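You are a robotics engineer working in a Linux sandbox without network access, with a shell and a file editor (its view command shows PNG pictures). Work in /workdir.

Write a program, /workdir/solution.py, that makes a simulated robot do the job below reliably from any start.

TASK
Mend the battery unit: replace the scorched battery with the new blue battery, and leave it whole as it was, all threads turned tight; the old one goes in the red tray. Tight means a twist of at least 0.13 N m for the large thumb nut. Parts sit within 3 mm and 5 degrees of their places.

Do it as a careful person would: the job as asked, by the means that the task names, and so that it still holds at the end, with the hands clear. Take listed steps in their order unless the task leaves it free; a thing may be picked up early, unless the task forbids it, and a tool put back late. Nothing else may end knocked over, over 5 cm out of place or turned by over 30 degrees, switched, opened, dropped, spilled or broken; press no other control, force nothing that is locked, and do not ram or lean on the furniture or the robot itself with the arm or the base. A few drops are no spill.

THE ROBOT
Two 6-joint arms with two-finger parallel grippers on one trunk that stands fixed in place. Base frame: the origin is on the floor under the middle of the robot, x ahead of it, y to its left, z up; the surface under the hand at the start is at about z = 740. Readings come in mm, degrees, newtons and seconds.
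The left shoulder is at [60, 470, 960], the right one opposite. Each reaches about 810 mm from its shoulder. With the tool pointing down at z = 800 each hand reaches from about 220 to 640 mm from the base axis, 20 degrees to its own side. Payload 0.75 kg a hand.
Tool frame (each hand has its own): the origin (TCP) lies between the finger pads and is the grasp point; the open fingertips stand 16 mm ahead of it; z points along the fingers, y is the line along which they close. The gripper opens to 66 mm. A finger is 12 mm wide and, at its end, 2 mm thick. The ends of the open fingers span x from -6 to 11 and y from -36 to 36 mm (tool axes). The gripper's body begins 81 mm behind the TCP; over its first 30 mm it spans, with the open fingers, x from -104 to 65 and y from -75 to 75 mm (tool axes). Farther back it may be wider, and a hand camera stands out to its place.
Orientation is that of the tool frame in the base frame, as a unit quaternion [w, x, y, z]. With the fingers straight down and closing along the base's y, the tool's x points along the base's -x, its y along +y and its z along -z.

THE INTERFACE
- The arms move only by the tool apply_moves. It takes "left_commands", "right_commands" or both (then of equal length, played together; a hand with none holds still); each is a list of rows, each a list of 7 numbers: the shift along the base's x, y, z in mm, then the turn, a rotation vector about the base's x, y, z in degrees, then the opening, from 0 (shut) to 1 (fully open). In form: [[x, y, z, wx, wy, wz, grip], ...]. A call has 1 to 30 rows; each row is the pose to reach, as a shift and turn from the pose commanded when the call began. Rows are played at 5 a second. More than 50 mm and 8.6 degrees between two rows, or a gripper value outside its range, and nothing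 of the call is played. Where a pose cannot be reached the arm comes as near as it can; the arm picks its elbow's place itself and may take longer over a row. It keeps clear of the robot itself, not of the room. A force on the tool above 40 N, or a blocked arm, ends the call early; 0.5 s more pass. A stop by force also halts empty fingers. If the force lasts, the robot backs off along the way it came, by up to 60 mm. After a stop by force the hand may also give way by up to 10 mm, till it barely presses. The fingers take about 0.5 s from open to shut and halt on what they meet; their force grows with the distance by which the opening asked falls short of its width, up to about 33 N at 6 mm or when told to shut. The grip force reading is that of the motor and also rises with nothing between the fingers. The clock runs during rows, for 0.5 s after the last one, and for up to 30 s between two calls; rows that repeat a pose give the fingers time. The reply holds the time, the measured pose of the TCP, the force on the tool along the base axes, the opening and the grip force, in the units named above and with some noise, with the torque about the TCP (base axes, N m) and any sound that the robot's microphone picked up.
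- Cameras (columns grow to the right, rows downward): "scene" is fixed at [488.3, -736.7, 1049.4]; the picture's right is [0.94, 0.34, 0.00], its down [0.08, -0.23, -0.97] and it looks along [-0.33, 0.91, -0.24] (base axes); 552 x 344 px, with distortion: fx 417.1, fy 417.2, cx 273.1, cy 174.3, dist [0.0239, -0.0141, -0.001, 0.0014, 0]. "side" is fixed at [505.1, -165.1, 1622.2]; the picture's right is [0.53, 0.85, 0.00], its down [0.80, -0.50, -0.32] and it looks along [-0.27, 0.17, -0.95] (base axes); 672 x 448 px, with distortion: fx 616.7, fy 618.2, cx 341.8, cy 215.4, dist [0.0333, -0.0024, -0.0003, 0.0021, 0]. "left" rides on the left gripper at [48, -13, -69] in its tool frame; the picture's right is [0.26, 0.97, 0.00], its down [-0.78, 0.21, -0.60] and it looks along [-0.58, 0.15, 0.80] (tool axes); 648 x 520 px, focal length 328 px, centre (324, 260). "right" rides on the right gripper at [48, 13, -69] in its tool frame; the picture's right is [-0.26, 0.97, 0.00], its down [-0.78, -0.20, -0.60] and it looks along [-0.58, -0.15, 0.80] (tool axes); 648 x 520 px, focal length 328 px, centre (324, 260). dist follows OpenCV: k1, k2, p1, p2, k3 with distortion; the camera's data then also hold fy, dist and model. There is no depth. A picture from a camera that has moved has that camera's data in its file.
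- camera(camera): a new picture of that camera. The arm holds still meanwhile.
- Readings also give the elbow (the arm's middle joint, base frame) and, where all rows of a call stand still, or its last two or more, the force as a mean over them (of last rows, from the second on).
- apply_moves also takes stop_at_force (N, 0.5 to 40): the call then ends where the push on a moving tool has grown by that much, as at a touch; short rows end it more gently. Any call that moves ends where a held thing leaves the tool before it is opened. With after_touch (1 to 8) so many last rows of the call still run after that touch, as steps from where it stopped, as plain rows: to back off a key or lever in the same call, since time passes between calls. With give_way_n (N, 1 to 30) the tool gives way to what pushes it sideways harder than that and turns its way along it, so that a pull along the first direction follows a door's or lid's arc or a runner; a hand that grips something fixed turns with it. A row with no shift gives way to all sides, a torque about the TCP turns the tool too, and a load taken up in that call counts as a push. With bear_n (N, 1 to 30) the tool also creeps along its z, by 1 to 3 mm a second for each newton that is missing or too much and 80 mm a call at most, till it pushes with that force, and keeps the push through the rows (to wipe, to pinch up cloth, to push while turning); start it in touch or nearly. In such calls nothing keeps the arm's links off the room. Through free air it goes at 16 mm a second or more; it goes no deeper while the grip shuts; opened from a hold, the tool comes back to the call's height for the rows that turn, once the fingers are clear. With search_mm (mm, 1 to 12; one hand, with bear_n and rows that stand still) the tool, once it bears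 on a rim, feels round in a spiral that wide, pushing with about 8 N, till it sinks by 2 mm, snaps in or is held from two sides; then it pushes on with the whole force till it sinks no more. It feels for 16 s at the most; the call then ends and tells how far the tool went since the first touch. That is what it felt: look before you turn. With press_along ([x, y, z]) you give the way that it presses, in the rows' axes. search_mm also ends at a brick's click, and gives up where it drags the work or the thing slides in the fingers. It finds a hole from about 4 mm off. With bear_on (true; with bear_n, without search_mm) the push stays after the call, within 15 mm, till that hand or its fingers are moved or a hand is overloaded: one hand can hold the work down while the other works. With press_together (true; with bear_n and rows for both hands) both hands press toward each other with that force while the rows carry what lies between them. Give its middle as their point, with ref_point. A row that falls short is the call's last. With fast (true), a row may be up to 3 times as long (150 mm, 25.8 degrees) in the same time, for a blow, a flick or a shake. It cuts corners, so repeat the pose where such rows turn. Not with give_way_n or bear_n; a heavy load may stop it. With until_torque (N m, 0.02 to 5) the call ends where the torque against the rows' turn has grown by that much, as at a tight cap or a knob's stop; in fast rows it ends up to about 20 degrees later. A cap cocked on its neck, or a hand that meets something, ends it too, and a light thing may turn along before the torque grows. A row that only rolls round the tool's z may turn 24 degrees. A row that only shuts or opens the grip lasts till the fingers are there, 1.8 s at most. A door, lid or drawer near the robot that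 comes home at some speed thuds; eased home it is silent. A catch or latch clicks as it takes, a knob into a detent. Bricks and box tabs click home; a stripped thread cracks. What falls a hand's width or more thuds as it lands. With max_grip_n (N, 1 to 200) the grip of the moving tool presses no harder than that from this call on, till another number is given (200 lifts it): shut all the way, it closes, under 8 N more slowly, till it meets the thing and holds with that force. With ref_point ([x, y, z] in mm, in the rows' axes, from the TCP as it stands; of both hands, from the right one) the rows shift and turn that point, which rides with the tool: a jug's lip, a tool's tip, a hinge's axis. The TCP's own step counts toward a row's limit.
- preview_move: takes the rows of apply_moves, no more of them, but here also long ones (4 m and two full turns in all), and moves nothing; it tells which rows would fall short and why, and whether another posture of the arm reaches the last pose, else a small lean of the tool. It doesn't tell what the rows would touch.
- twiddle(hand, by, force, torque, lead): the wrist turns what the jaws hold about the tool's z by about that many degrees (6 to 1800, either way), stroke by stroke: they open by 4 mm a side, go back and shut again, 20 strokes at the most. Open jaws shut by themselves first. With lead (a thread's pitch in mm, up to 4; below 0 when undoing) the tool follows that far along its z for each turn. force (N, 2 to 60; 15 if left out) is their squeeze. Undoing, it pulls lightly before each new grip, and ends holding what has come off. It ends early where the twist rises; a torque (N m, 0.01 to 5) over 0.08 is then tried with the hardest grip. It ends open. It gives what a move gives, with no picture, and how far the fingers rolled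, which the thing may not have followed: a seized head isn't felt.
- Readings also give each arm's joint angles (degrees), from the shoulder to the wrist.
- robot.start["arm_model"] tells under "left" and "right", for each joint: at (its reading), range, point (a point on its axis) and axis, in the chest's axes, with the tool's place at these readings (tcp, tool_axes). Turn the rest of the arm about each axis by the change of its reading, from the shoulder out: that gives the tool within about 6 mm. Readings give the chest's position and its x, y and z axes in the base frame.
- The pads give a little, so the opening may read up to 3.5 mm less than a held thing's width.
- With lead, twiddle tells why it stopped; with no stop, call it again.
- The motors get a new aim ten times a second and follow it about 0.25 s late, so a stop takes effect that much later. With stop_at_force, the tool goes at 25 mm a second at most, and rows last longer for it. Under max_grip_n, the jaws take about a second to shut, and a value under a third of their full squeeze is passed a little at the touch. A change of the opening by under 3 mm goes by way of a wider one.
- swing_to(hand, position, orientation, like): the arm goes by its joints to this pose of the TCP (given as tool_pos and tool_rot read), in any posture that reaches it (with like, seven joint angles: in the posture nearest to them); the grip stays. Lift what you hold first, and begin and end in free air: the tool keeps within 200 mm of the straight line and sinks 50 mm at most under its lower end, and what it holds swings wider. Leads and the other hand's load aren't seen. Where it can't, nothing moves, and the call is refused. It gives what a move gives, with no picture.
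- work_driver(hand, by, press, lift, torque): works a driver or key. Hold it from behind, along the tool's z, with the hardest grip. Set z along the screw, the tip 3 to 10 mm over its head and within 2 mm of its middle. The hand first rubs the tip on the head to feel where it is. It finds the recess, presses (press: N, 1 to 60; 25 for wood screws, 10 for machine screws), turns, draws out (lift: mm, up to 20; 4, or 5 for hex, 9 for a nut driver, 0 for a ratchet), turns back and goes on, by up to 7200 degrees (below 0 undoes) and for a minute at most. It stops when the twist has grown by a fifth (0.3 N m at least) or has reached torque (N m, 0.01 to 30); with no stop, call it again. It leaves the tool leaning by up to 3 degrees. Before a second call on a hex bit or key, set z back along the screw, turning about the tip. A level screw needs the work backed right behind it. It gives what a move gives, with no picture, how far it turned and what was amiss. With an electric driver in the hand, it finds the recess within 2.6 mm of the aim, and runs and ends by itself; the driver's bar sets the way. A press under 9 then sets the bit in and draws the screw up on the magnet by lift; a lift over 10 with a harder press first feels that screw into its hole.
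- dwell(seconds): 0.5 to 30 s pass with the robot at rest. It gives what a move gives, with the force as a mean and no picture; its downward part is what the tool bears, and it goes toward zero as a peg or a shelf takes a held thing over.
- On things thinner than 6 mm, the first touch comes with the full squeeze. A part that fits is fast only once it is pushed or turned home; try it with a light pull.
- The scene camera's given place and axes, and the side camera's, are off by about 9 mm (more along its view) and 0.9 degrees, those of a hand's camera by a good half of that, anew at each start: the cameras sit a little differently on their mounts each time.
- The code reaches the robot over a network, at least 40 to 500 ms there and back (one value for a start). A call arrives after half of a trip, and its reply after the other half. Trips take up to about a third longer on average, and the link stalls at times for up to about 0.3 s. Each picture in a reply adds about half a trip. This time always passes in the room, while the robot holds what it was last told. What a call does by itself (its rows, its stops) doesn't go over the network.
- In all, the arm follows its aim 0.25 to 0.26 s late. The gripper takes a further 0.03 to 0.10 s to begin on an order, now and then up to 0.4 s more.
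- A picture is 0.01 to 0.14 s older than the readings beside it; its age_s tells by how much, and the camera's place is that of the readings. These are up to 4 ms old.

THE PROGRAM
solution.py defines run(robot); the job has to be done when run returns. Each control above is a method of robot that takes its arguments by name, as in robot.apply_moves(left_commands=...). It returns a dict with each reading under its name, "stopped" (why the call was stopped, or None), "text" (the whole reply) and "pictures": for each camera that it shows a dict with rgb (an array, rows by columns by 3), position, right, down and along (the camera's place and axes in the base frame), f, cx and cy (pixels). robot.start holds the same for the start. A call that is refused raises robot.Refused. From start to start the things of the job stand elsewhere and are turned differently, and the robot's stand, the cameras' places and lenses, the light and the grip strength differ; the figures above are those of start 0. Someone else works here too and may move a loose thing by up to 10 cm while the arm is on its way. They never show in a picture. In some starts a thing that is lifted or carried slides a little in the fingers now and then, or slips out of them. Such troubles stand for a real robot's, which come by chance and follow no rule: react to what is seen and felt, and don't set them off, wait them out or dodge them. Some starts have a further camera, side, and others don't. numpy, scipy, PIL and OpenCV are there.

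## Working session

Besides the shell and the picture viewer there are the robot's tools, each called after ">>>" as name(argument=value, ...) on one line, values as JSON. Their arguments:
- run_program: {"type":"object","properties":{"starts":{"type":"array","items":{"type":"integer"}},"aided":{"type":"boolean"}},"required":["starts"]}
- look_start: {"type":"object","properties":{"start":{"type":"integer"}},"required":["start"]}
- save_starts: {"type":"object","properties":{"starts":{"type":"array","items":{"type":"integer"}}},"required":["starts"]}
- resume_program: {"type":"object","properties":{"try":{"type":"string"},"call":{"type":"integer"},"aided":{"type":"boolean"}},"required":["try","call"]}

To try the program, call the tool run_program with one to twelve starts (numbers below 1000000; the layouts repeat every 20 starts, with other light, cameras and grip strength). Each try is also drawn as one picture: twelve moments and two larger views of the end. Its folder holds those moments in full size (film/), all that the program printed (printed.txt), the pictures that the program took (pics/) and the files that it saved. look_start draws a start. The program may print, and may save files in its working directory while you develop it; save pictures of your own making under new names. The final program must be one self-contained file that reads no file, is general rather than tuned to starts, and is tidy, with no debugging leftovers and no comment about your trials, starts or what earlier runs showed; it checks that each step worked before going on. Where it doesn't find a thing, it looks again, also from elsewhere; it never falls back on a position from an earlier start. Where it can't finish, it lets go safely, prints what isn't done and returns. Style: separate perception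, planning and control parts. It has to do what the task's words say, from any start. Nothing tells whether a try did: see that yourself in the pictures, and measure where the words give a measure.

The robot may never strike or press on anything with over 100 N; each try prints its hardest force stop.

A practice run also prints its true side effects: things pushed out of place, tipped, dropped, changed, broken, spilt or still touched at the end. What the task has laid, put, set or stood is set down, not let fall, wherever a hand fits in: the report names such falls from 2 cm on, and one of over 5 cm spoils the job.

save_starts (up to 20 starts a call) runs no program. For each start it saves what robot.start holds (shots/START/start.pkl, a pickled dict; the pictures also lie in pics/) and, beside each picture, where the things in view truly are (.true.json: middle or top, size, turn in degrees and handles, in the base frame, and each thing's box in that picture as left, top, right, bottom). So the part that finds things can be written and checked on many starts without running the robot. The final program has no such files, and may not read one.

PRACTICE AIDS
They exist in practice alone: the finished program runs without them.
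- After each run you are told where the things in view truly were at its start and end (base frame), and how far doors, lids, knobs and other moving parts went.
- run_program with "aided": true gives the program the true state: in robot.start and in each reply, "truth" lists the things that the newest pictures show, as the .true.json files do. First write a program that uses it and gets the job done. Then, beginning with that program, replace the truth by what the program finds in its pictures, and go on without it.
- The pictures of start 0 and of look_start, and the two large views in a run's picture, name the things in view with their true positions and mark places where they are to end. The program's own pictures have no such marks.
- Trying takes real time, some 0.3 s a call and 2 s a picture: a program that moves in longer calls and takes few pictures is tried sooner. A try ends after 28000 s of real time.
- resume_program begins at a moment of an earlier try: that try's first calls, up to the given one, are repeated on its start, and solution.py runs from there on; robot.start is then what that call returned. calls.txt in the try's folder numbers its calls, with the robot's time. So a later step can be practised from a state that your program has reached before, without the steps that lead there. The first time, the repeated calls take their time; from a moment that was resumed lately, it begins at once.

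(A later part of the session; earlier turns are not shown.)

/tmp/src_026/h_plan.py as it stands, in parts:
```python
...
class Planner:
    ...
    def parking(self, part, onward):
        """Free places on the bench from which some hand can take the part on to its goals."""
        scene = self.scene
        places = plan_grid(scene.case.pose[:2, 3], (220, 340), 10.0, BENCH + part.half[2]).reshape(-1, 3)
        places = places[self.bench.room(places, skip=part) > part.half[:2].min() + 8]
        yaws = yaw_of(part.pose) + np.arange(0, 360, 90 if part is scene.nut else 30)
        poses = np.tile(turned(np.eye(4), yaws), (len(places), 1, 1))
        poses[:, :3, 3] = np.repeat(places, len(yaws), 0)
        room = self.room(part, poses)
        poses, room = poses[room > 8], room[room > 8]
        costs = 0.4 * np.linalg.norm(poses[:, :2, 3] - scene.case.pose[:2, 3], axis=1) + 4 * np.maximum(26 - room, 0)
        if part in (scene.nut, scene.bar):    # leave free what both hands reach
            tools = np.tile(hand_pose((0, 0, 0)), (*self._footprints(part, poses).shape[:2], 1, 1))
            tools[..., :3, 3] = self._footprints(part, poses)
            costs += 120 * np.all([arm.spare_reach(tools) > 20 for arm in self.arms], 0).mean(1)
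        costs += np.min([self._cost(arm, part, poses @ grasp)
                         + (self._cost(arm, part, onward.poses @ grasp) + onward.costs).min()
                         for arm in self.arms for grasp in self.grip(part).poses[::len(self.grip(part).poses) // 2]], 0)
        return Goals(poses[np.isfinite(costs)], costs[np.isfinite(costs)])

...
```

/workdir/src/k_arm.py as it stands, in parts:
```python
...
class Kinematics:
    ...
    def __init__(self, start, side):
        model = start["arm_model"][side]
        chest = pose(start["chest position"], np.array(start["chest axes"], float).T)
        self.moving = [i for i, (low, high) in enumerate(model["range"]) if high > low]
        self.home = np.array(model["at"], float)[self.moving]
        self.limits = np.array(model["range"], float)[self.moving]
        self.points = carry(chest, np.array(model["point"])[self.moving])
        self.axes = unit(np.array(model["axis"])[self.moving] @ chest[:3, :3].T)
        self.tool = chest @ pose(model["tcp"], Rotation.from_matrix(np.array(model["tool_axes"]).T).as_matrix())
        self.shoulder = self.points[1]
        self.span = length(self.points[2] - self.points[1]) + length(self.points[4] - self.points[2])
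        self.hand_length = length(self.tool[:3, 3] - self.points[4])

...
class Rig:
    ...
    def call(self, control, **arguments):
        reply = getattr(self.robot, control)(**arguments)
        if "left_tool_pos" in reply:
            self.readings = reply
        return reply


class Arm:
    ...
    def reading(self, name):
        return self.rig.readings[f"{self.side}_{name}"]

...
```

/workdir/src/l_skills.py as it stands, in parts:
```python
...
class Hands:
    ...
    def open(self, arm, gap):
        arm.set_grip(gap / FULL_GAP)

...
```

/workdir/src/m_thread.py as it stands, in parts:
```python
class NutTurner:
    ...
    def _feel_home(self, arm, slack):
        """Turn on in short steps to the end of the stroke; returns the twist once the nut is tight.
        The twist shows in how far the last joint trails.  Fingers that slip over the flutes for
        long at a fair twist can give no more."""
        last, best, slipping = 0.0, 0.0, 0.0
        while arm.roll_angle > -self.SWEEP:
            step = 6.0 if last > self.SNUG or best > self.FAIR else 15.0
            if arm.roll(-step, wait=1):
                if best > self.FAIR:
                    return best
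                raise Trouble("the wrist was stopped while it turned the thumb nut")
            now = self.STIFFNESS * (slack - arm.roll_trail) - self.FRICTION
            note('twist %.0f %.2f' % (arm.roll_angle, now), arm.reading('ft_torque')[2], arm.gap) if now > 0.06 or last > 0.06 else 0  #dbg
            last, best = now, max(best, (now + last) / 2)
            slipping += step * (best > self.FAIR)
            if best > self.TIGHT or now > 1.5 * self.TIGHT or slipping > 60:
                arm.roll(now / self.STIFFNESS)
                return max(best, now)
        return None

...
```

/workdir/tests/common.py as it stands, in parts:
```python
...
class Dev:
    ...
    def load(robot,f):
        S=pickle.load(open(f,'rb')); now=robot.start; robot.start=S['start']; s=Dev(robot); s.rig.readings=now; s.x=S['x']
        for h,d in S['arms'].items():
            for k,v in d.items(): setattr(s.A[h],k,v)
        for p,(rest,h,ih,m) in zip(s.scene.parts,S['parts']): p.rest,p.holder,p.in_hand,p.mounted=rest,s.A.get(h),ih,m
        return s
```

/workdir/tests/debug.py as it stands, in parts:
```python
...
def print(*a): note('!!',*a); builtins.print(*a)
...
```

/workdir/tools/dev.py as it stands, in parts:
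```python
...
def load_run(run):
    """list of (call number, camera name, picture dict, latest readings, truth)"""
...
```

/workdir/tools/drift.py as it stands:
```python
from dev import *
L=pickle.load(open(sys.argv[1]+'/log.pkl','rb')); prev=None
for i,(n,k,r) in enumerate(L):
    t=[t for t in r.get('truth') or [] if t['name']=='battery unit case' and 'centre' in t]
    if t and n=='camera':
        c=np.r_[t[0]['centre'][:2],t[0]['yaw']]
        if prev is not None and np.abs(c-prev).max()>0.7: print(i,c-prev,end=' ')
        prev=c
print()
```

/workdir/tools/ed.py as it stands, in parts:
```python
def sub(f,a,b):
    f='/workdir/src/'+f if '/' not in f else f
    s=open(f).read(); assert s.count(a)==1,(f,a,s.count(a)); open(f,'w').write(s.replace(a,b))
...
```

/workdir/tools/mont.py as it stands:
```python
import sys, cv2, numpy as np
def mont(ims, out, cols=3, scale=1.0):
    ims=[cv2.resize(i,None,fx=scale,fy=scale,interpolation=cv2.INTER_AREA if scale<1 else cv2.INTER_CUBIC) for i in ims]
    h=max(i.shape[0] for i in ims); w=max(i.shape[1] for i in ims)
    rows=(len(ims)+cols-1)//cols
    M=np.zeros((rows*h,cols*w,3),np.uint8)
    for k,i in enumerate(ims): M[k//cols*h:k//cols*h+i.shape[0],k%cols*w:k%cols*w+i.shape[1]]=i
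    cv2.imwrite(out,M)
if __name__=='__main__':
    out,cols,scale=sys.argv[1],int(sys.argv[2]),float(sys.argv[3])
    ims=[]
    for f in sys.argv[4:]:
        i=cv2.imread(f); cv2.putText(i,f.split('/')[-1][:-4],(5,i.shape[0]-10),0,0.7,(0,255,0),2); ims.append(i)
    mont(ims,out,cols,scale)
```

View /workdir/runs/027_start6/film.png

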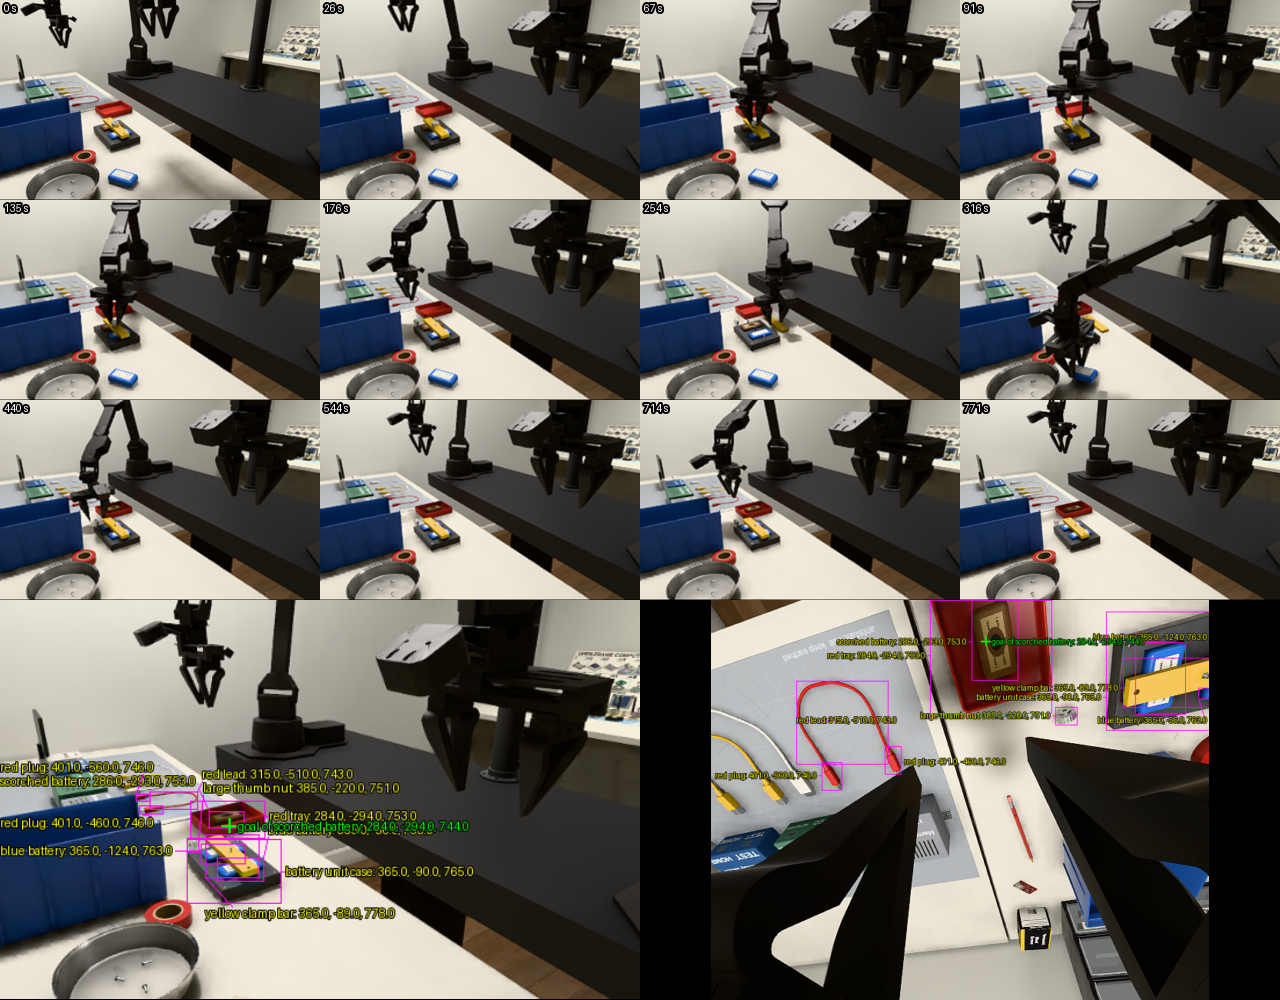

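```bash
cd /workdir; cat > /tmp/z.py <<'E'
import pickle,sys,numpy as np
L=pickle.load(open('/workdir/runs/027_start6/log.pkl','rb'))
print(L[0][2]['arm_model']['right']['range'])
for i in range(80,114):
    n,k,r=L[i]
    T={t['name']:t for t in r.get('truth') or []}
    print(i,n,len(k.get('right_commands',[])),r.get('right_tool_pos'),r.get('right_finger_gap'),r.get('time_s'),r.get('stopped'),[l for l in r['text'].splitlines() if 'sound' in l or 'thud' in l],T.get('large thumb nut') if n=='camera' else '')
E
python3 /tmp/z.py; grep -n "^look\|== \|candidate\|fit thumb" runs/027_start6/notes.txt | sed -n '/== take off the thumb nut 1/,/== take off the clamp/p' | cut -c1-150 | head -40; cd tools; for s in 2 3 6 7; do python3 drift.py ../runs/027_start$s; done
```

```text
[[-175.0, 175.0], [-104.0, 70.0], [0.0, 0.0], [2.0, 178.0], [-175.0, 175.0], [-105.0, 126.0], [-175.0, 175.0]]
80 apply_moves 5 [367.0, -87.8, 811.0] 22.8 155.2 None [] 
81 camera 0 None None None None [] {'name': 'large thumb nut', 'centre': [367.0, -87.0, 799.0], 'size': [24.0, 24.0, 12.0], 'yaw': 42.0, 'tilt': 1, 'foot_top_z': [793.0, 806.0]}
82 apply_moves 11 [367.3, -88.2, 825.6] 22.8 158.4 None [] 
83 apply_moves 7 [366.7, -89.0, 815.2] 22.8 160.4 None [] 
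84 camera 0 None None None None [] {'name': 'large thumb nut', 'centre': [367.0, -88.0, 804.0], 'size': [24.0, 24.0, 12.0], 'yaw': 42.0, 'tilt': 2, 'foot_top_z': [797.0, 810.0]}
85 apply_moves 30 [394.6, -205.9, 795.2] 0.0 166.9 stopped in row 27 (right hand): the held thing left the tool; the commanded pose is now the measured one [] 
86 apply_moves 1 [394.8, -205.8, 795.3] 0.0 167.8 None [] 
87 apply_moves 1 [395.0, -206.1, 795.3] 41.8 169.3 None [] 
88 apply_moves 30 [407.8, -205.8, 865.0] 41.8 176.0 None [] 
89 apply_moves 2 [407.8, -205.8, 864.9] 41.8 177.1 None [] 
90 camera 0 None None None None [] {'name': 'large thumb nut', 'centre': [385.0, -220.0, 751.0], 'size': [24.0, 24.0, 12.0], 'yaw': -78.0, 'tilt': 90, 'foot_top_z': [735.0, 767.0]}
91 apply_moves 30 [379.3, -204.8, 875.2] 41.8 184.5 None [] 
92 apply_moves 6 [378.4, -205.2, 867.5] 41.8 186.3 None [] 
93 camera 0 None None None None [] {'name': 'large thumb nut', 'centre': [385.0, -220.0, 751.0], 'size': [24.0, 24.0, 12.0], 'yaw': -78.0, 'tilt': 90, 'foot_top_z': [735.0, 767.0]}
94 apply_moves 30 [407.9, -206.3, 949.3] 41.8 194.1 None [] 
95 apply_moves 6 [408.2, -206.0, 950.4] 41.8 195.9 None [] 
96 camera 0 None None None None [] {'name': 'large thumb nut', 'centre': [385.0, -220.0, 751.0], 'size': [24.0, 24.0, 12.0], 'yaw': -78.0, 'tilt': 90, 'foot_top_z': [735.0, 767.0]}
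97 swing_to 0 [301.0, -328.2, 995.2] 41.8 198.3 None [] 
98 apply_moves 0 [300.6, -328.7, 994.9] 41.8 199.2 None [] 
99 apply_moves 0 [300.3, -328.8, 994.6] 41.8 202.3 None [] 
100 camera 0 None None None None [] {'name': 'large thumb nut', 'centre': [385.0, -220.0, 751.0], 'size': [24.0, 24.0, 12.0], 'yaw': -78.0, 'tilt': 90, 'foot_top_z': [735.0, 767.0]}
101 apply_moves 0 [300.0, -329.0, 994.5] 41.8 204.8 None [] 
102 camera 0 None None None None [] {'name': 'large thumb nut', 'centre': [385.0, -220.0, 751.0], 'size': [24.0, 24.0, 12.0], 'yaw': -78.0, 'tilt': 90, 'foot_top_z': [735.0, 767.0]}
103 apply_moves 0 [299.8, -329.2, 994.5] 41.8 207.4 None [] 
104 camera 0 None None None None [] {'name': 'large thumb nut', 'centre': [385.0, -220.0, 751.0], 'size': [24.0, 24.0, 12.0], 'yaw': -78.0, 'tilt': 90, 'foot_top_z': [735.0, 767.0]}
105 swing_to 0 [299.4, -329.5, 994.7] 41.8 210.0 None [] 
106 apply_moves 1 [299.5, -329.6, 994.7] 65.7 211.9 None [] 
107 apply_moves 12 [229.7, -136.2, 1090.0] 65.7 215.0 None [] 
108 camera 0 None None None None [] {'name': 'large thumb nut', 'centre': [385.0, -220.0, 751.0], 'size': [24.0, 24.0, 12.0], 'yaw': -78.0, 'tilt': 90, 'foot_top_z': [735.0, 767.0]}
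109 apply_moves 8 [329.2, -135.9, 1089.9] 65.7 217.5 None [] 
110 camera 0 None None None None [] {'name': 'large thumb nut', 'centre': [385.0, -220.0, 751.0], 'size': [24.0, 24.0, 12.0], 'yaw': -78.0, 'tilt': 90, 'foot_top_z': [735.0, 767.0]}
111 apply_moves 8 [410.6, -153.1, 1089.5] 65.7 220.1 None [] 
112 camera 0 None None None None [] {'name': 'large thumb nut', 'centre': [385.0, -220.0, 751.0], 'size': [24.0, 24.0, 12.0], 'yaw': -78.0, 'tilt': 90, 'foot_top_z': [735.0, 767.0]}
113 apply_moves 21 [364.6, -86.4, 845.6] 41.8 227.5 None [] 
64:== take off the thumb nut 1 call 86 t 167.80
66:   candidate thumb nut [365.63 -93.37 791.5 ] -0.06
67:    fit thumb nut 0.44 8 [15.12  0.23  0.22  0.    0.01 -0.02] [0.52 1.55 2.05] 1.81
68:   candidate thumb nut [ 386.84 -219.96  746.  ] 0.00
69:    fit thumb nut 0.45 29 [ 0.58  0.72  0.02 -0.   -0.    0.  ] [0.44 0.31 1.95] 0.08
70:   candidate thumb nut [ 533.09 -211.21  746.  ] 0.00
71:    fit thumb nut 0.30 19 [ 0.06 -0.62  0.03  0.   -0.01 -0.  ] [1.91 0.6  2.08] 0.05
73:   candidate thumb nut [365.58 -93.36 791.5 ] -0.07
74:    fit thumb nut 0.16 10 [-0.42  5.35  0.29  0.    0.    0.02] [1.1  1.68 1.96] 0.66
75:   candidate thumb nut [ 385.59 -221.21  746.  ] 0.00
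76:    fit thumb nut 0.52 33 [ 0.09  0.38 -0.31  0.01 -0.    0.  ] [0.53 0.33 1.87] 0.15
77:   candidate thumb nut [ 390.59 -141.21  779.1 ] 0.00
78:    fit thumb nut 0.41 26 [ 0.79  0.03 -0.14  0.    0.    0.  ] [0.57 0.91 1.76] 0.12
79:   candidate thumb nut [390.59 -83.71 769.6 ] 0.00
80:    fit thumb nut 0.43 23 [-1.49 15.47  0.81 -0.   -0.01  0.08] [0.49 1.68 1.82] 1.89
81:   candidate thumb nut [ 341.84 -332.46  746.  ] 0.00
82:    fit thumb nut 0.25 16 [ 1.63  2.67 -0.12  0.01 -0.01  0.01] [0.96 1.42 2.08] 0.26
83:   candidate thumb nut [ 333.09 -348.71  769.6 ] 0.00
84:    fit thumb nut 0.25 16 [-0.39 -1.33  0.16 -0.01 -0.   -0.01] [1.31 1.58 2.04] 0.18
85:   candidate thumb nut [ 328.09 -174.96  746.  ] 0.00
86:    fit thumb nut 0.24 11 [-1.46  0.91 -0.01  0.    0.    0.  ] [1.35 0.79 2.04] 0.14
87:   candidate thumb nut [ 381.84 -117.46  779.1 ] 0.00
88:    fit thumb nut 0.36 23 [  8.75 -14.57  -0.96   0.    -0.    -0.07] [0.48 0.93 1.75] 2.08
90:   candidate thumb nut [365.54 -93.27 791.5 ] -0.06
91:    fit thumb nut 0.50 13 [17.39  9.74  0.49  0.    0.01  0.02] [0.48 1.13 2.08] 2.39
92:   candidate thumb nut [ 381.84 -219.96  746.  ] 0.00
93:    fit thumb nut 0.41 26 [-0.83 -0.02 -0.06  0.    0.   -0.  ] [0.49 0.41 2.12] 0.07
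94:   candidate thumb nut [ 533.09 -213.71  746.  ] 0.00
95:    fit thumb nut 0.56 36 [-37.22  18.29  -0.75   0.01   0.04   0.02] [1.16 0.48 2.09] 3.40
96:   candidate thumb nut [ 385.59 -138.71  779.1 ] 0.00
97:    fit thumb nut 0.30 19 [ 0.37 -0.92  0.08  0.    0.   -0.  ] [0.5  0.63 2.04] 0.12
98:   candidate thumb nut [ 334.34 -351.21  746.  ] 0.00
99:    fit thumb nut 0.25 16 [ 0.6   1.36  0.08 -0.01  0.    0.  ] [0.53 1.22 2.22] 0.13
100:   candidate thumb nut [388.09 -79.96 769.6 ] 0.00
101:    fit thumb nut 0.42 13 [-1.6   6.1   0.19  0.    0.    0.03] [0.47 1.16 2.07] 0.76
102:   candidate thumb nut [ 348.09 -298.71  769.6 ] 0.00
103:    fit thumb nut 0.11 7 [ 0.22  0.05  0.05 -0.    0.    0.  ] [0.42 1.14 2.21] 0.03
104:   candidate thumb nut [ 346.84 -328.71  769.6 ] 0.00
105:    fit thumb nut 0.17 11 [ 2.33 -2.94  0.05  0.   -0.    0.01] [0.49 1.32 2.24] 0.45
112:   candidate thumb nut [364.79 -92.59 791.5 ] 0.08
85 [-1.  2.  0.] 172 [0. 1. 0.] 225 [-1.  1. -1.] 233 [1. 0. 0.] 242 [-1.  0. -1.] 
157 [-1.  2. -1.] 212 [ 0. -1.  0.] 267 [1. 0. 0.] 

75 [-1.  0.  0.] 81 [1. 0. 0.] 264 [-2. -1.  1.] 273 [-1. -1.  0.] 282 [ 0. -1.  0.] 291 [-1. -1. -1.] 300 [-2. -1. -1.] 331 [-1. -1.  0.] 
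```

```bash
cd /workdir; sed -n '/== put on the thumb nut 0/,/== put on the thumb nut 2/p' runs/027_start6/notes.txt | cut -c1-150 | head -70; sed -n '/== put in the new battery 0/,/== put on the clamp/p' runs/027_start3/notes.txt | cut -c1-150
```

```text
== put on the thumb nut 0 call 217 t 432.90
fetch thumb nut right False 2 roll 52.00
look right thumb nut call 219
    fit case 0.97 446 [-0.08  1.32  0.39  0.2   0.32 -0.01] [0.06 0.32 0.21] 1.58
    fit thumb nut 0.47 30 [ 4.27 -3.1  -0.02  0.   -0.    0.02] [0.26 0.34 0.56] 1.26
look right thumb nut call 221
    fit case 0.95 369 [-0.74  0.51 -0.25 -0.07  0.2   0.02] [0.05 0.33 0.15] 1.49
    fit thumb nut 0.34 22 [ 0.04  0.37 -0.01 -0.01  0.    0.  ] [0.35 0.36 0.52] 0.09
   candidate thumb nut [365.6  -93.27 791.5 ] 0.20
    fit thumb nut 0.26 14 [1.96 3.52 1.19 0.01 0.01 0.  ] [0.37 4.63 1.24] 0.77
   candidate thumb nut [ 391.03 -122.86  779.1 ] 0.00
    fit thumb nut 0.39 25 [-8.54  5.47  1.36  0.04 -0.01  0.01] [0.38 3.37 1.34] 1.43
   candidate thumb nut [ 386.03 -224.11  746.  ] 0.00
    fit thumb nut 0.42 27 [ 1.31 -1.51  0.75  0.01 -0.    0.  ] [0.27 0.53 1.13] 0.40
   candidate thumb nut [386.03 -94.11 769.6 ] 0.00
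    fit thumb nut 0.64 30 [-0.39  6.64  0.85 -0.02  0.    0.01] [0.47 3.92 1.56] 0.93
   candidate thumb nut [ 386.03 -149.11  769.6 ] 0.00
    fit thumb nut 0.53 25 [ 0.57  1.72 -0.73 -0.03 -0.    0.  ] [0.44 2.55 1.48] 0.44
   candidate thumb nut [ 379.78 -150.36  789.1 ] 0.00
    fit thumb nut 0.41 26 [10.7   8.17 -0.57 -0.03 -0.01  0.02] [0.39 2.57 1.05] 1.69
   candidate thumb nut [ 348.53 -115.36  779.1 ] 0.00
    fit thumb nut 0.54 15 [-7.19  4.04  0.71  0.   -0.    0.01] [0.76 4.05 1.62] 1.08
!! Trying to put on the thumb nut: the thumb nut isn't where it was.
== put on the thumb nut 1 call 221 t 439.90
    fit case 0.98 155 [ 0.38  0.43 -0.73 -0.17  0.31 -0.17] [0.21 0.27 0.68] 1.52
   candidate thumb nut [365.71 -93.14 791.5 ] 0.19
    fit thumb nut 0.78 7 [16.07  0.54  0.31 -0.    0.01 -0.01] [0.91 1.63 2.07] 1.99
   candidate thumb nut [ 387.28 -224.11  746.  ] 0.00
    fit thumb nut 0.58 37 [-0.06 -0.17  0.08 -0.   -0.   -0.  ] [0.51 0.28 1.82] 0.04
   candidate thumb nut [ 341.03 -367.86  746.  ] 0.00
    fit thumb nut 0.32 17 [-0.73 -1.64 -0.03  0.    0.   -0.  ] [0.43 1.69 2.15] 0.15
   candidate thumb nut [ 443.53 -369.11  746.  ] 0.00
    fit thumb nut 0.23 15 [ 2.48 -0.57 -0.    0.    0.    0.01] [1.29 1.86 2.17] 0.21
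    fit case 0.96 348 [-0.44  0.9   0.94  0.25  0.35  0.05] [0.15 0.27 0.32] 1.17
   candidate thumb nut [365.72 -93.07 791.5 ] 0.21
    fit thumb nut 0.22 14 [-2.38  4.14  0.34  0.    0.    0.01] [0.99 1.85 1.92] 0.62
   candidate thumb nut [ 384.78 -222.86  746.  ] 0.00
    fit thumb nut 0.47 30 [-0.46 -0.22 -0.   -0.    0.   -0.  ] [0.4  0.31 1.93] 0.04
   candidate thumb nut [ 338.53 -250.36  746.  ] 0.00
    fit thumb nut 0.39 23 [ 0.9  -0.48  0.11 -0.    0.01  0.  ] [0.83 0.37 2.02] 0.10
   candidate thumb nut [388.53 -79.11 769.6 ] 0.00
    fit thumb nut 0.45 23 [-0.03  3.45  0.25  0.01 -0.    0.01] [0.42 1.79 1.89] 0.44
   candidate thumb nut [ 391.03 -142.86  779.1 ] 0.00
    fit thumb nut 0.44 28 [-0.17  0.54 -0.09 -0.    0.    0.  ] [0.44 0.95 1.72] 0.08
   candidate thumb nut [ 342.28 -332.86  746.  ] 0.00
    fit thumb nut 0.25 16 [ 0.79  2.65 -0.12  0.   -0.    0.  ] [0.8  1.2  2.04] 0.24
   candidate thumb nut [ 383.53 -117.86  779.1 ] 0.00
    fit thumb nut 0.23 15 [-3.6  -1.3  -0.13 -0.   -0.   -0.  ] [0.61 1.5  1.96] 0.48
   candidate thumb nut [354.78 -99.11 789.1 ] 0.00
    fit thumb nut 0.34 22 [2.04 5.24 0.25 0.   0.   0.  ] [1.02 1.73 1.9 ] 0.71
    fit case 0.96 204 [-0.3   0.36 -0.33 -0.07  0.25  0.04] [0.15 0.28 0.64] 1.01
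   candidate thumb nut [365.77 -92.98 791.5 ] 0.22
    fit thumb nut 0.60 21 [17.73 11.1   0.6  -0.    0.01  0.  ] [0.66 1.21 2.06] 2.60
   candidate thumb nut [ 384.78 -222.86  746.  ] 0.00
    fit thumb nut 0.50 32 [-2.62 -0.32 -0.06  0.    0.   -0.  ] [0.49 0.37 2.07] 0.22
   candidate thumb nut [ 338.53 -340.36  746.  ] 0.00
    fit thumb nut 0.33 21 [-0.7  -3.13 -0.03  0.   -0.   -0.  ] [0.41 1.19 2.18] 0.27
   candidate thumb nut [ 386.03 -139.11  779.1 ] 0.00
    fit thumb nut 0.39 25 [-0.26 -0.12  0.06  0.    0.   -0.  ] [0.65 0.73 1.99] 0.05
   candidate thumb nut [ 519.78 -301.61  746.  ] 0.00
    fit thumb nut 0.53 19 [ 7.6  -9.96  0.24 -0.   -0.   -0.01] [1.78 0.9  2.15] 1.04
   candidate thumb nut [387.28 -80.36 769.6 ] 0.00
    fit thumb nut 0.44 17 [-0.89  6.73  0.19  0.    0.    0.01] [0.52 1.19 2.06] 0.84
   candidate thumb nut [ 406.03 -164.11  769.6 ] 0.00
    fit thumb nut 0.33 21 [-0.21  0.44 -0.01 -0.   -0.    0.  ] [0.67 0.57 2.05] 0.06
   candidate thumb nut [ 387.28 -146.61  769.6 ] 0.00
    fit thumb nut 0.45 21 [ 0.37 10.06  0.17  0.    0.    0.02] [0.59 0.74 2.04] 1.25
    fit case 0.97 245 [-0.76 -0.04 -0.15 -0.01  0.13  0.01] [0.37 0.54 0.77] 0.24
    fit case 0.98 362 [ 0.21  0.38 -0.25  0.03  0.09 -0.08] [0.22 0.42 0.69] 1.20
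    fit case 1.00 28 [-0.   -0.09  0.02 -0.    0.02  0.01] [0.26 0.59 0.77] 0.18
== put in the new battery 0 call 125 t 224.30
fetch new battery left False 2625 roll -122.00
look left new battery call 131
    fit case 0.00 0 [0. 0. 0. 0. 0. 0.] [2.97 2.38 2.4 ] 0.00
    fit new battery 0.95 137 [-0.09  2.33 -0.61  0.01  0.13  0.06] [0.13 0.1  0.45] 0.59
look left new battery call 133
    fit case 0.00 0 [0. 0. 0. 0. 0. 0.] [2.95 2.14 1.86] 0.00
    fit new battery 0.95 137 [-0.27  0.17  0.13 -0.12 -0.09  0.13] [0.13 0.08 0.28] 0.29
at new battery [-0.87 -0.15  0.12  0.25  0.16 -0.08]
look left new battery call 140
    fit new battery 0.82 104 [ 0.68 -0.24  0.44 -1.28  1.02  0.13] [0.08 0.12 0.24] 0.61
    fit case 0.00 0 [0. 0. 0. 0. 0. 0.] [2.81 2.01 1.72] 0.00
in hand [19.61  0.24 13.34] [ 1.15 -1.35] 36.20
look left case call 142
    fit new battery 0.94 120 [ 0.32  0.15  0.58  0.79 -1.3  -0.06] [0.08 0.11 0.23] 0.56
    fit case 0.98 184 [ 0.01  1.55 -0.12 -0.09 -0.21 -0.18] [0.12 0.09 0.12] 1.14
look left case call 148
    fit new battery 0.99 126 [ 0.08  0.1   0.23  0.5  -0.08  0.15] [0.08 0.1  0.2 ] 0.20
    fit case 1.00 125 [ 0.27  0.11  0.39 -0.04 -0.08 -0.09] [0.18 0.09 0.11] 0.90
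line up [ 0.79 -1.02  4.27  2.73  1.8   0.04]
pass 9.60 (0 0 0) ([-2.32  3.3   5.54] 2.55 -0.59)
home 3.45 ([-2.31  3.27  5.56] 2.65 -0.59)
look left case call 157
    fit case 0.97 331 [-1.67  1.71 -0.39 -0.01 -0.16 -0.96] [0.09 0.07 0.11] 1.96
    fit new battery 0.99 118 [-0.18  0.37  0.88  0.11  0.23  0.41] [0.13 0.17 0.5 ] 0.36
seated ([-0.18  0.37  0.88] 0.26 0.41)
== put on the clamp bar 0 call 157 t 284.70
```

```bash
cd /workdir/tools; cat > crop.py <<'E'
"""crop.py run name call...: crops about the true place of a thing (by the stated camera)"""
from dev import *
L,P=load_run('../runs/'+sys.argv[1]); name=sys.argv[2]; ims=[]
want=list(map(int,sys.argv[3:]))
for i,c,p,l,t in P:
    if want and i not in want: continue
    T=[x for x in t or [] if name in x['name'] and 'centre' in x]
    if not T: continue
    d=np.array(T[0]['centre'])-p['position']; z=d@p['along']; u=p['f']*(d@p['right'])/z+p['cx']; v=p['f']*(d@p['down'])/z+p['cy']
    r=int(p['f']*(max(T[0]['size'])*0.7+22)/z); im=cv2.copyMakeBorder(cv2.imread(p['file']),300,300,300,300,0)
    if not(0<u<648 and 0<v<520): continue
    cr=cv2.resize(im[int(v)+300-r:int(v)+300+r,int(u)+300-r:int(u)+300+r],(300,300),interpolation=cv2.INTER_CUBIC)
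    cv2.putText(cr,'%d z%d t%d'%(i,z,T[0].get('tilt',0)),(5,20),0,0.6,(0,160,0),2); ims.append(cr)
mont(ims[:20],'../view/a.jpg',5,1)
E
python3 crop.py 027_start6 nut 90 93 96 100 108 110 112 219 221 225 228 231 84 19 22
```

```text
(no output)
```

View /workdir/view/a.jpg

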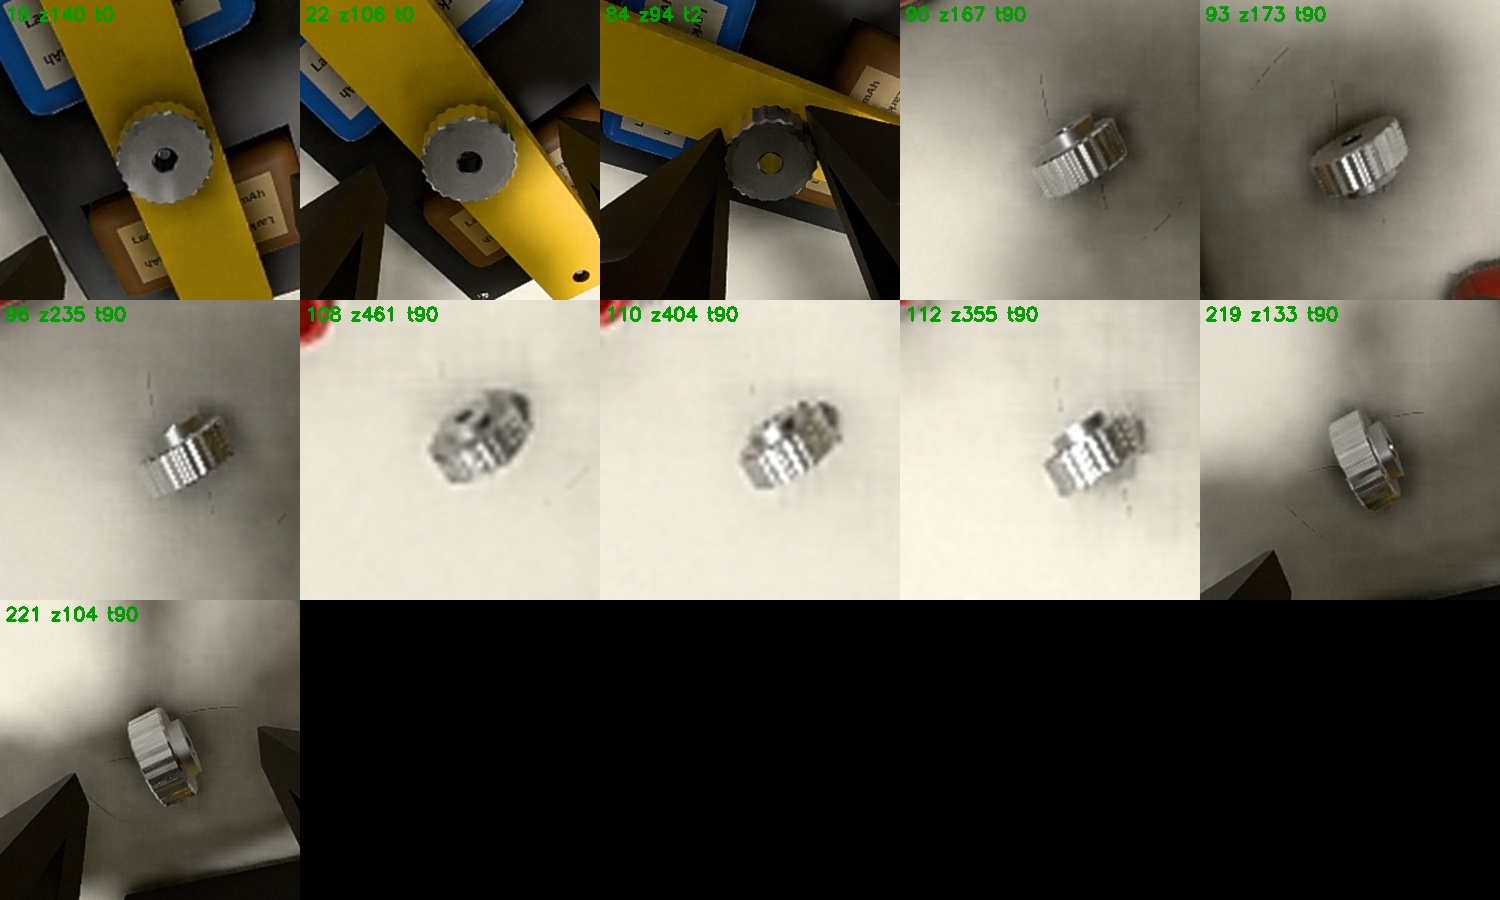

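```bash
cd /workdir/tools; cat > /tmp/e.py <<'E'
from ed import *
sub('m_thread.py','while arm.roll_angle > -self.SWEEP:','while arm.roll_angle > 10 - self.SWEEP:')
sub('m_thread.py','''now = self.STIFFNESS * (slack - arm.roll_trail) - self.FRICTION
''','''now = min(self.STIFFNESS * (slack - arm.roll_trail) - self.FRICTION, arm.reading("ft_torque")[2])
''')
sub('m_thread.py','''        The twist shows in how far the last joint trails.  Fingers that slip over the flutes for
        long at a fair twist can give no more."""''','''        The twist has to show both in the torque and in how far the last joint trails.  Fingers that
        slip over the flutes for long at a fair twist can give no more."""''')
sub('h_plan.py','costs += 120 * np.all(','costs += 500 * np.all(')
E
PYTHONPATH=. python3 /tmp/e.py; cd ..; python3 tools/build.py
```

```text
(no output)
```

>>> run_program(starts=[8,9,10,11,12,13], aided=true)

```text
start 8: the program ran to its end; ended at 514 s after 233 calls; force stops 0; side effects: none; picture: runs/028_start8/film.png
truly, at the start (base frame, mm): blue battery middle [365.0, -6.0, 763.0], turned -90.0 degrees; blue battery middle [335.0, 160.0, 749.0], turned -28.0 degrees; yellow clamp bar middle [365.0, -40.0, 778.0], turned -90.0 degrees; large thumb nut middle [365.0, -40.0, 789.0], turned -90.0 degrees; scorched battery middle [365.0, -74.0, 763.0], turned -90.0 degrees; red tray top [331.0, -219.0, 744.0], turned -76.0 degrees; red tray middle [331.0, -219.0, 753.0], turned -76.0 degrees; battery unit case middle [365.0, -40.0, 765.0], turned -90.0 degrees; red plug middle [401.0, -410.0, 746.0], turned -90.0 degrees; parts bin middle [590.0, -100.0, 802.0], turned -90.0 degrees; pencil middle [585.0, -245.0, 744.0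], turned 8.0 degrees; red lead middle [315.0, -460.0, 743.0]; insulating tape middle [495.0, 40.0, 749.0], turned -90.0 degrees; red plug middle [401.0, -510.0, 746.0], turned -90.0 degrees; used adapter board middle [645.0, -85.0, 748.0], turned -104.0 degrees; used adapter board middle [678.0, -120.0, 748.0], turned -82.0 degrees
truly, at the end (base frame, mm): blue battery middle [366.0, -4.0, 763.0], turned -90.0 degrees; blue battery middle [365.0, -72.0, 763.0], turned 90.0 degrees; yellow clamp bar middle [366.0, -38.0, 778.0], turned -91.0 degrees; large thumb nut middle [224.0, -103.0, 746.0], turned 69.0 degrees; scorched battery middle [333.0, -217.0, 753.0], turned -91.0 degrees; red tray top [331.0, -219.0, 744.0], turned -76.0 degrees; red tray middle [331.0, -219.0, 753.0], turned -76.0 degrees; red plug middle [401.0, -410.0, 746.0], turned -90.0 degrees; red lead middle [315.0, -460.0, 743.0]; red plug middle [401.0, -510.0, 746.0], turned -90.0 degrees; cell tester middle [545.0, 330.0, 754.0], turned -96.0 degrees; white plug middle [400.0, -562.0, 746.0], turned -90.0 degrees; battery unit case middle [366.0, -38.0, 765.0], turned -91.0 degrees; pencil middle [585.0, -245.0, 744.0], turned 8.0 degrees; yellow plug middle [402.0, -614.0, 746.0], turned -90.0 degrees; steel parts dish middle [570.0, 150.0, 761.0], turned -90.0 degrees
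truly, parts that move: cell tester's contact clip turns from 0 (shut) to 100 (open) degrees: -0 at the start, -0 to -0 on the way, -0 at the end; tester's TEST key slides from 0 (shut) to 2 (open) mm: -0 at the start, -0 to -0 on the way, -0 at the end
Trying to lay the scorched battery in the tray: the scorched battery has slipped out of the fingers.
Trying to put in the new battery: the new battery has slipped out of the fingers.
Trying to put on the thumb nut: the thumb nut has slipped out of the fingers.
Trying to put on the thumb nut: no hand can bring the thumb nut to its place.
Trying to put on the thumb nut: no hand can bring the thumb nut to its place.
Trying to put on the thumb nut: no hand can bring the thumb nut to its place.
Trying to put on the thumb nut: no hand can bring the thumb nut to its place.
Trying to put on the thumb nut: no hand can bring the thumb nut to its place.
Not done: put on the thumb nut; turn the thumb nut tight.

start 9: the program ran to its end; ended at 628 s after 325 calls; force stops 0; side effects: none; picture: runs/028_start9/film.png
truly, at the start (base frame, mm): blue battery middle [465.0, -6.0, 763.0], turned -90.0 degrees; blue battery middle [366.0, 151.0, 749.0], turned -40.0 degrees; yellow clamp bar middle [465.0, -40.0, 778.0], turned -90.0 degrees; large thumb nut middle [465.0, -40.0, 789.0], turned -90.0 degrees; scorched battery middle [465.0, -74.0, 763.0], turned -90.0 degrees; red tray top [472.0, -204.0, 744.0], turned -85.0 degrees; battery unit case middle [465.0, -40.0, 765.0], turned -90.0 degrees; insulating tape middle [595.0, 40.0, 749.0], turned -90.0 degrees; red tray middle [472.0, -204.0, 753.0], turned -85.0 degrees; tester's TEST key middle [625.0, 307.0, 764.0], slid to -0.0 (shut 0.0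, open 2.0); steel parts dish middle [670.0, 150.0, 761.0], turned -90.0 degrees; cell tester's contact clip middle [615.0, 333.0, 770.0], turned to -0.0 degrees (shut 0.0, open 100.0); cell tester middle [645.0, 330.0, 754.0], turned -96.0 degrees; red lead middle [415.0, -460.0, 743.0]; parts bin middle [690.0, -100.0, 802.0], turned -90.0 degrees; rechargeable cell middle [638.0, 425.0, 742.0], turned -66.0 degrees
truly, at the end (base frame, mm): blue battery middle [461.0, -8.0, 763.0], turned -90.0 degrees; blue battery middle [462.0, -76.0, 763.0], turned -90.0 degrees; yellow clamp bar middle [462.0, -41.0, 778.0], turned -90.0 degrees; large thumb nut middle [461.0, -42.0, 789.0], turned -37.0 degrees; scorched battery middle [473.0, -203.0, 753.0], turned -100.0 degrees; red tray top [472.0, -204.0, 744.0], turned -85.0 degrees; red lead middle [415.0, -460.0, 743.0]; red tray middle [472.0, -204.0, 753.0], turned -85.0 degrees; red plug middle [501.0, -410.0, 746.0], turned -90.0 degrees; cell tester's contact clip middle [615.0, 333.0, 770.0], turned to -0.0 degrees (shut 0.0, open 100.0); tester's TEST key middle [625.0, 307.0, 764.0], slid to -0.0 (shut 0.0, open 2.0); battery unit case middle [461.0, -42.0, 765.0], turned -90.0 degrees; small circuit board middle [600.0, 470.0, 744.0], turned -83.0 degrees; cell tester middle [645.0, 330.0, 754.0], turned -96.0 degrees; rechargeable cell middle [638.0, 425.0, 742.0], turned -66.0 degrees
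truly, parts that move: tester's TEST key slides from 0 (shut) to 2 (open) mm: -0 at the start, -0 to -0 on the way, -0 at the end; cell tester's contact clip turns from 0 (shut) to 100 (open) degrees: -0 at the start, -0 to -0 on the way, -0 at the end
The thumb nut is tight at about 0.32 N m.
The battery unit is mended.

start 10: the program ran to its end; ended at 625 s after 346 calls; force stops 0; side effects: none; picture: runs/028_start10/film.png
truly, at the start (base frame, mm): blue battery middle [415.0, 44.0, 763.0], turned -90.0 degrees; blue battery middle [472.0, 211.0, 749.0], turned -17.0 degrees; yellow clamp bar middle [415.0, 10.0, 778.0], turned -90.0 degrees; large thumb nut middle [415.0, 10.0, 789.0], turned -90.0 degrees; scorched battery middle [415.0, -24.0, 763.0], turned -90.0 degrees; red tray top [383.0, -196.0, 744.0], turned -88.0 degrees; red tray middle [383.0, -196.0, 753.0], turned -88.0 degrees; battery unit case middle [415.0, 10.0, 765.0], turned -90.0 degrees; red plug middle [451.0, -360.0, 746.0], turned -90.0 degrees; red lead middle [365.0, -410.0, 743.0]; insulating tape middle [545.0, 90.0, 749.0], turned -90.0 degrees; pencil middle [635.0, -195.0, 744.0], turned 8.0 degrees; parts bin middle [640.0, -50.0, 802.0], turned -90.0 degrees; red plug middle [451.0, -460.0, 746.0], turned -90.0 degrees; small screw middle [599.0, 179.0, 756.0], turned 70.0 degrees; small screw middle [611.0, 221.0, 756.0], turned -24.0 degrees
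truly, at the end (base frame, mm): blue battery middle [413.0, 43.0, 763.0], turned -90.0 degrees; blue battery middle [413.0, -25.0, 763.0], turned 90.0 degrees; yellow clamp bar middle [413.0, 9.0, 778.0], turned -90.0 degrees; large thumb nut middle [414.0, 9.0, 789.0], turned 98.0 degrees; scorched battery middle [386.0, -195.0, 753.0], turned -103.0 degrees; red tray top [383.0, -196.0, 744.0], turned -88.0 degrees; red lead middle [365.0, -410.0, 743.0]; red plug middle [451.0, -360.0, 746.0], turned -90.0 degrees; red tray middle [383.0, -196.0, 753.0], turned -88.0 degrees; red plug middle [451.0, -460.0, 746.0], turned -90.0 degrees; white plug middle [450.0, -512.0, 746.0], turned -90.0 degrees; yellow plug middle [452.0, -564.0, 746.0], turned -90.0 degrees; small screw middle [611.0, 221.0, 756.0], turned -24.0 degrees; small screw middle [599.0, 179.0, 756.0], turned 70.0 degrees; battery unit case middle [414.0, 9.0, 765.0], turned -90.0 degrees; steel parts dish middle [620.0, 200.0, 761.0], turned -90.0 degrees
truly, parts that move: cell tester's contact clip turns from 0 (shut) to 100 (open) degrees: -0 at the start, -0 to -0 on the way, -0 at the end
The thumb nut is tight at about 0.30 N m.
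The battery unit is mended.

start 11: the program ran to its end; ended at 600 s after 356 calls; force stops 0; side effects: none; picture: runs/028_start11/film.png
truly, at the start (base frame, mm): blue battery middle [465.0, -6.0, 763.0], turned -90.0 degrees; blue battery middle [515.0, 169.0, 749.0], turned 36.0 degrees; yellow clamp bar middle [465.0, -40.0, 778.0], turned -90.0 degrees; large thumb nut middle [465.0, -40.0, 789.0], turned -90.0 degrees; scorched battery middle [465.0, -74.0, 763.0], turned -90.0 degrees; red tray top [423.0, -196.0, 744.0], turned -84.0 degrees; red tray middle [423.0, -196.0, 753.0], turned -84.0 degrees; battery unit case middle [465.0, -40.0, 765.0], turned -90.0 degrees; red plug middle [501.0, -410.0, 746.0], turned -90.0 degrees; red lead middle [415.0, -460.0, 743.0]; insulating tape middle [595.0, 40.0, 749.0], turned -90.0 degrees; parts bin middle [690.0, -100.0, 802.0], turned -90.0 degrees; pencil middle [685.0, -245.0, 744.0], turned 8.0 degrees; small screw middle [649.0, 129.0, 756.0], turned 70.0 degrees; small screw middle [661.0, 171.0, 756.0], turned -24.0 degrees; steel parts dish middle [670.0, 150.0, 761.0], turned -90.0 degrees
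truly, at the end (base frame, mm): blue battery middle [466.0, -5.0, 763.0], turned -93.0 degrees; blue battery middle [463.0, -73.0, 763.0], turned -92.0 degrees; yellow clamp bar middle [464.0, -38.0, 778.0], turned -93.0 degrees; large thumb nut middle [464.0, -38.0, 789.0], turned -12.0 degrees; scorched battery middle [424.0, -196.0, 753.0], turned -99.0 degrees; red tray top [423.0, -196.0, 744.0], turned -84.0 degrees; red lead middle [415.0, -460.0, 743.0]; red tray middle [423.0, -196.0, 753.0], turned -84.0 degrees; red plug middle [501.0, -410.0, 746.0], turned -90.0 degrees; cell tester's contact clip middle [615.0, 333.0, 770.0], turned to -0.0 degrees (shut 0.0, open 100.0); tester's TEST key middle [625.0, 307.0, 764.0], slid to -0.0 (shut 0.0, open 2.0); battery unit case middle [464.0, -38.0, 765.0], turned -93.0 degrees; small circuit board middle [600.0, 470.0, 744.0], turned -83.0 degrees; cell tester middle [645.0, 330.0, 754.0], turned -96.0 degrees; rechargeable cell middle [638.0, 425.0, 742.0], turned -66.0 degrees
truly, parts that move: cell tester's contact clip turns from 0 (shut) to 100 (open) degrees: -0 at the start, -0 to -0 on the way, -0 at the end; tester's TEST key slides from 0 (shut) to 2 (open) mm: -0 at the start, -0 to -0 on the way, -0 at the end
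The thumb nut is tight at about 0.38 N m.
The battery unit is mended.

start 12: the program ran to its end; ended at 707 s after 404 calls; force stops 1, the hardest at 40 N; side effects: none; picture: runs/028_start12/film.png
truly, at the start (base frame, mm): blue battery middle [315.0, 44.0, 763.0], turned -90.0 degrees; blue battery middle [323.0, 245.0, 749.0], turned -114.0 degrees; yellow clamp bar middle [315.0, 10.0, 778.0], turned -90.0 degrees; large thumb nut middle [315.0, 10.0, 789.0], turned -90.0 degrees; scorched battery middle [315.0, -24.0, 763.0], turned -90.0 degrees; red tray top [314.0, -181.0, 744.0], turned -82.0 degrees; red tray middle [314.0, -181.0, 753.0], turned -82.0 degrees; battery unit case middle [315.0, 10.0, 765.0], turned -90.0 degrees; parts bin middle [540.0, -50.0, 802.0], turned -90.0 degrees; insulating tape middle [445.0, 90.0, 749.0], turned -90.0 degrees; pencil middle [535.0, -195.0, 744.0], turned 8.0 degrees; red plug middle [351.0, -360.0, 746.0], turned -90.0 degrees; steel parts dish middle [520.0, 200.0, 761.0], turned -90.0 degrees; used adapter board middle [595.0, -35.0, 748.0], turned -104.0 degrees; red lead middle [265.0, -410.0, 743.0]; used adapter board middle [628.0, -70.0, 748.0], turned -82.0 degrees
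truly, at the end (base frame, mm): blue battery middle [312.0, 48.0, 763.0], turned -90.0 degrees; blue battery middle [312.0, -20.0, 763.0], turned 90.0 degrees; yellow clamp bar middle [312.0, 14.0, 778.0], turned -90.0 degrees; large thumb nut middle [312.0, 14.0, 789.0], turned -13.0 degrees; scorched battery middle [316.0, -180.0, 753.0], turned -98.0 degrees; red tray top [314.0, -181.0, 744.0], turned -82.0 degrees; red plug middle [351.0, -360.0, 746.0], turned -90.0 degrees; red lead middle [265.0, -410.0, 743.0]; red plug middle [351.0, -460.0, 746.0], turned -90.0 degrees; cell tester's contact clip middle [465.0, 383.0, 770.0], turned to -0.0 degrees (shut 0.0, open 100.0); red tray middle [314.0, -181.0, 753.0], turned -82.0 degrees; white plug middle [351.0, -512.0, 746.0], turned -90.0 degrees; cell tester middle [495.0, 380.0, 754.0], turned -96.0 degrees; yellow plug middle [353.0, -564.0, 746.0], turned -90.0 degrees; small circuit board middle [450.0, 520.0, 744.0], turned -83.0 degrees; steel parts dish middle [520.0, 200.0, 761.0], turned -90.0 degrees
truly, parts that move: cell tester's contact clip turns from 0 (shut) to 100 (open) degrees: -0 at the start, -0 to -0 on the way, -0 at the end; tester's TEST key slides from 0 (shut) to 2 (open) mm: -0 at the start, -0 to -0 on the way, -0 at the end; cell charger's contact clip turns from 0 (shut) to 100 (open) degrees: -0 at the start, -0 to -0 on the way, -0 at the end
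Trying to put in the new battery: the new battery has been moved.
Trying to put on the clamp bar: the clamp bar has slipped out of the fingers.
The thumb nut is tight at about 0.29 N m.
The battery unit is mended.

start 13: the program ran to its end; ended at 728 s after 329 calls; force stops 0; side effects: none; picture: runs/028_start13/film.png
truly, at the start (base frame, mm): blue battery middle [365.0, 44.0, 763.0], turned -90.0 degrees; blue battery middle [261.0, 137.0, 749.0], turned -113.0 degrees; yellow clamp bar middle [365.0, 10.0, 778.0], turned -90.0 degrees; large thumb nut middle [365.0, 10.0, 789.0], turned -90.0 degrees; scorched battery middle [365.0, -24.0, 763.0], turned -90.0 degrees; red tray top [317.0, -153.0, 744.0], turned -103.0 degrees; red tray middle [317.0, -153.0, 753.0], turned -103.0 degrees; battery unit case middle [365.0, 10.0, 765.0], turned -90.0 degrees; red plug middle [401.0, -360.0, 746.0], turned -90.0 degrees; pencil middle [585.0, -195.0, 744.0], turned 8.0 degrees; parts bin middle [590.0, -50.0, 802.0], turned -90.0 degrees; red lead middle [315.0, -410.0, 743.0]; red plug middle [401.0, -460.0, 746.0], turned -90.0 degrees; insulating tape middle [495.0, 90.0, 749.0], turned -90.0 degrees; used adapter board middle [645.0, -35.0, 748.0], turned -104.0 degrees; used adapter board middle [678.0, -70.0, 748.0], turned -82.0 degrees
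truly, at the end (base frame, mm): blue battery middle [365.0, 45.0, 763.0], turned -90.0 degrees; blue battery middle [261.0, 137.0, 749.0], turned -113.0 degrees; yellow clamp bar middle [395.0, 222.0, 745.0], turned -61.0 degrees; large thumb nut middle [367.0, 149.0, 746.0], turned -95.0 degrees; scorched battery middle [358.0, -103.0, 749.0], turned 72.0 degrees; red tray top [314.0, -168.0, 744.0], turned -107.0 degrees; red lead middle [315.0, -410.0, 743.0]; red plug middle [401.0, -360.0, 746.0], turned -90.0 degrees; red tray middle [314.0, -168.0, 753.0], turned -107.0 degrees; red plug middle [401.0, -460.0, 746.0], turned -90.0 degrees; cell tester's contact clip middle [515.0, 383.0, 770.0], turned to -0.0 degrees (shut 0.0, open 100.0); tester's TEST key middle [525.0, 357.0, 764.0], slid to -0.0 (shut 0.0, open 2.0); white plug middle [400.0, -512.0, 746.0], turned -90.0 degrees; cell tester middle [545.0, 380.0, 754.0], turned -96.0 degrees; yellow plug middle [402.0, -564.0, 746.0], turned -90.0 degrees; small screw middle [561.0, 221.0, 756.0], turned -24.0 degrees
truly, parts that move: cell tester's contact clip turns from 0 (shut) to 100 (open) degrees: -0 at the start, -0 to -0 on the way, -0 at the end; tester's TEST key slides from 0 (shut) to 2 (open) mm: -0 at the start, -0 to -0 on the way, -0 at the end
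Trying to lay the scorched battery in the tray: the scorched battery has slipped out of the fingers.
Trying to lay the scorched battery in the tray: the scorched battery is nowhere to be seen.
Trying to lay the scorched battery in the tray: the scorched battery is nowhere to be seen.
Trying to lay the scorched battery in the tray: the scorched battery is nowhere to be seen.
Trying to lay the scorched battery in the tray: the scorched battery is nowhere to be seen.
Trying to lay the scorched battery in the tray: the scorched battery is nowhere to be seen.
Not done: lay the scorched battery in the tray; put in the new battery; put on the clamp bar; put on the thumb nut; turn the thumb nut tight.
```

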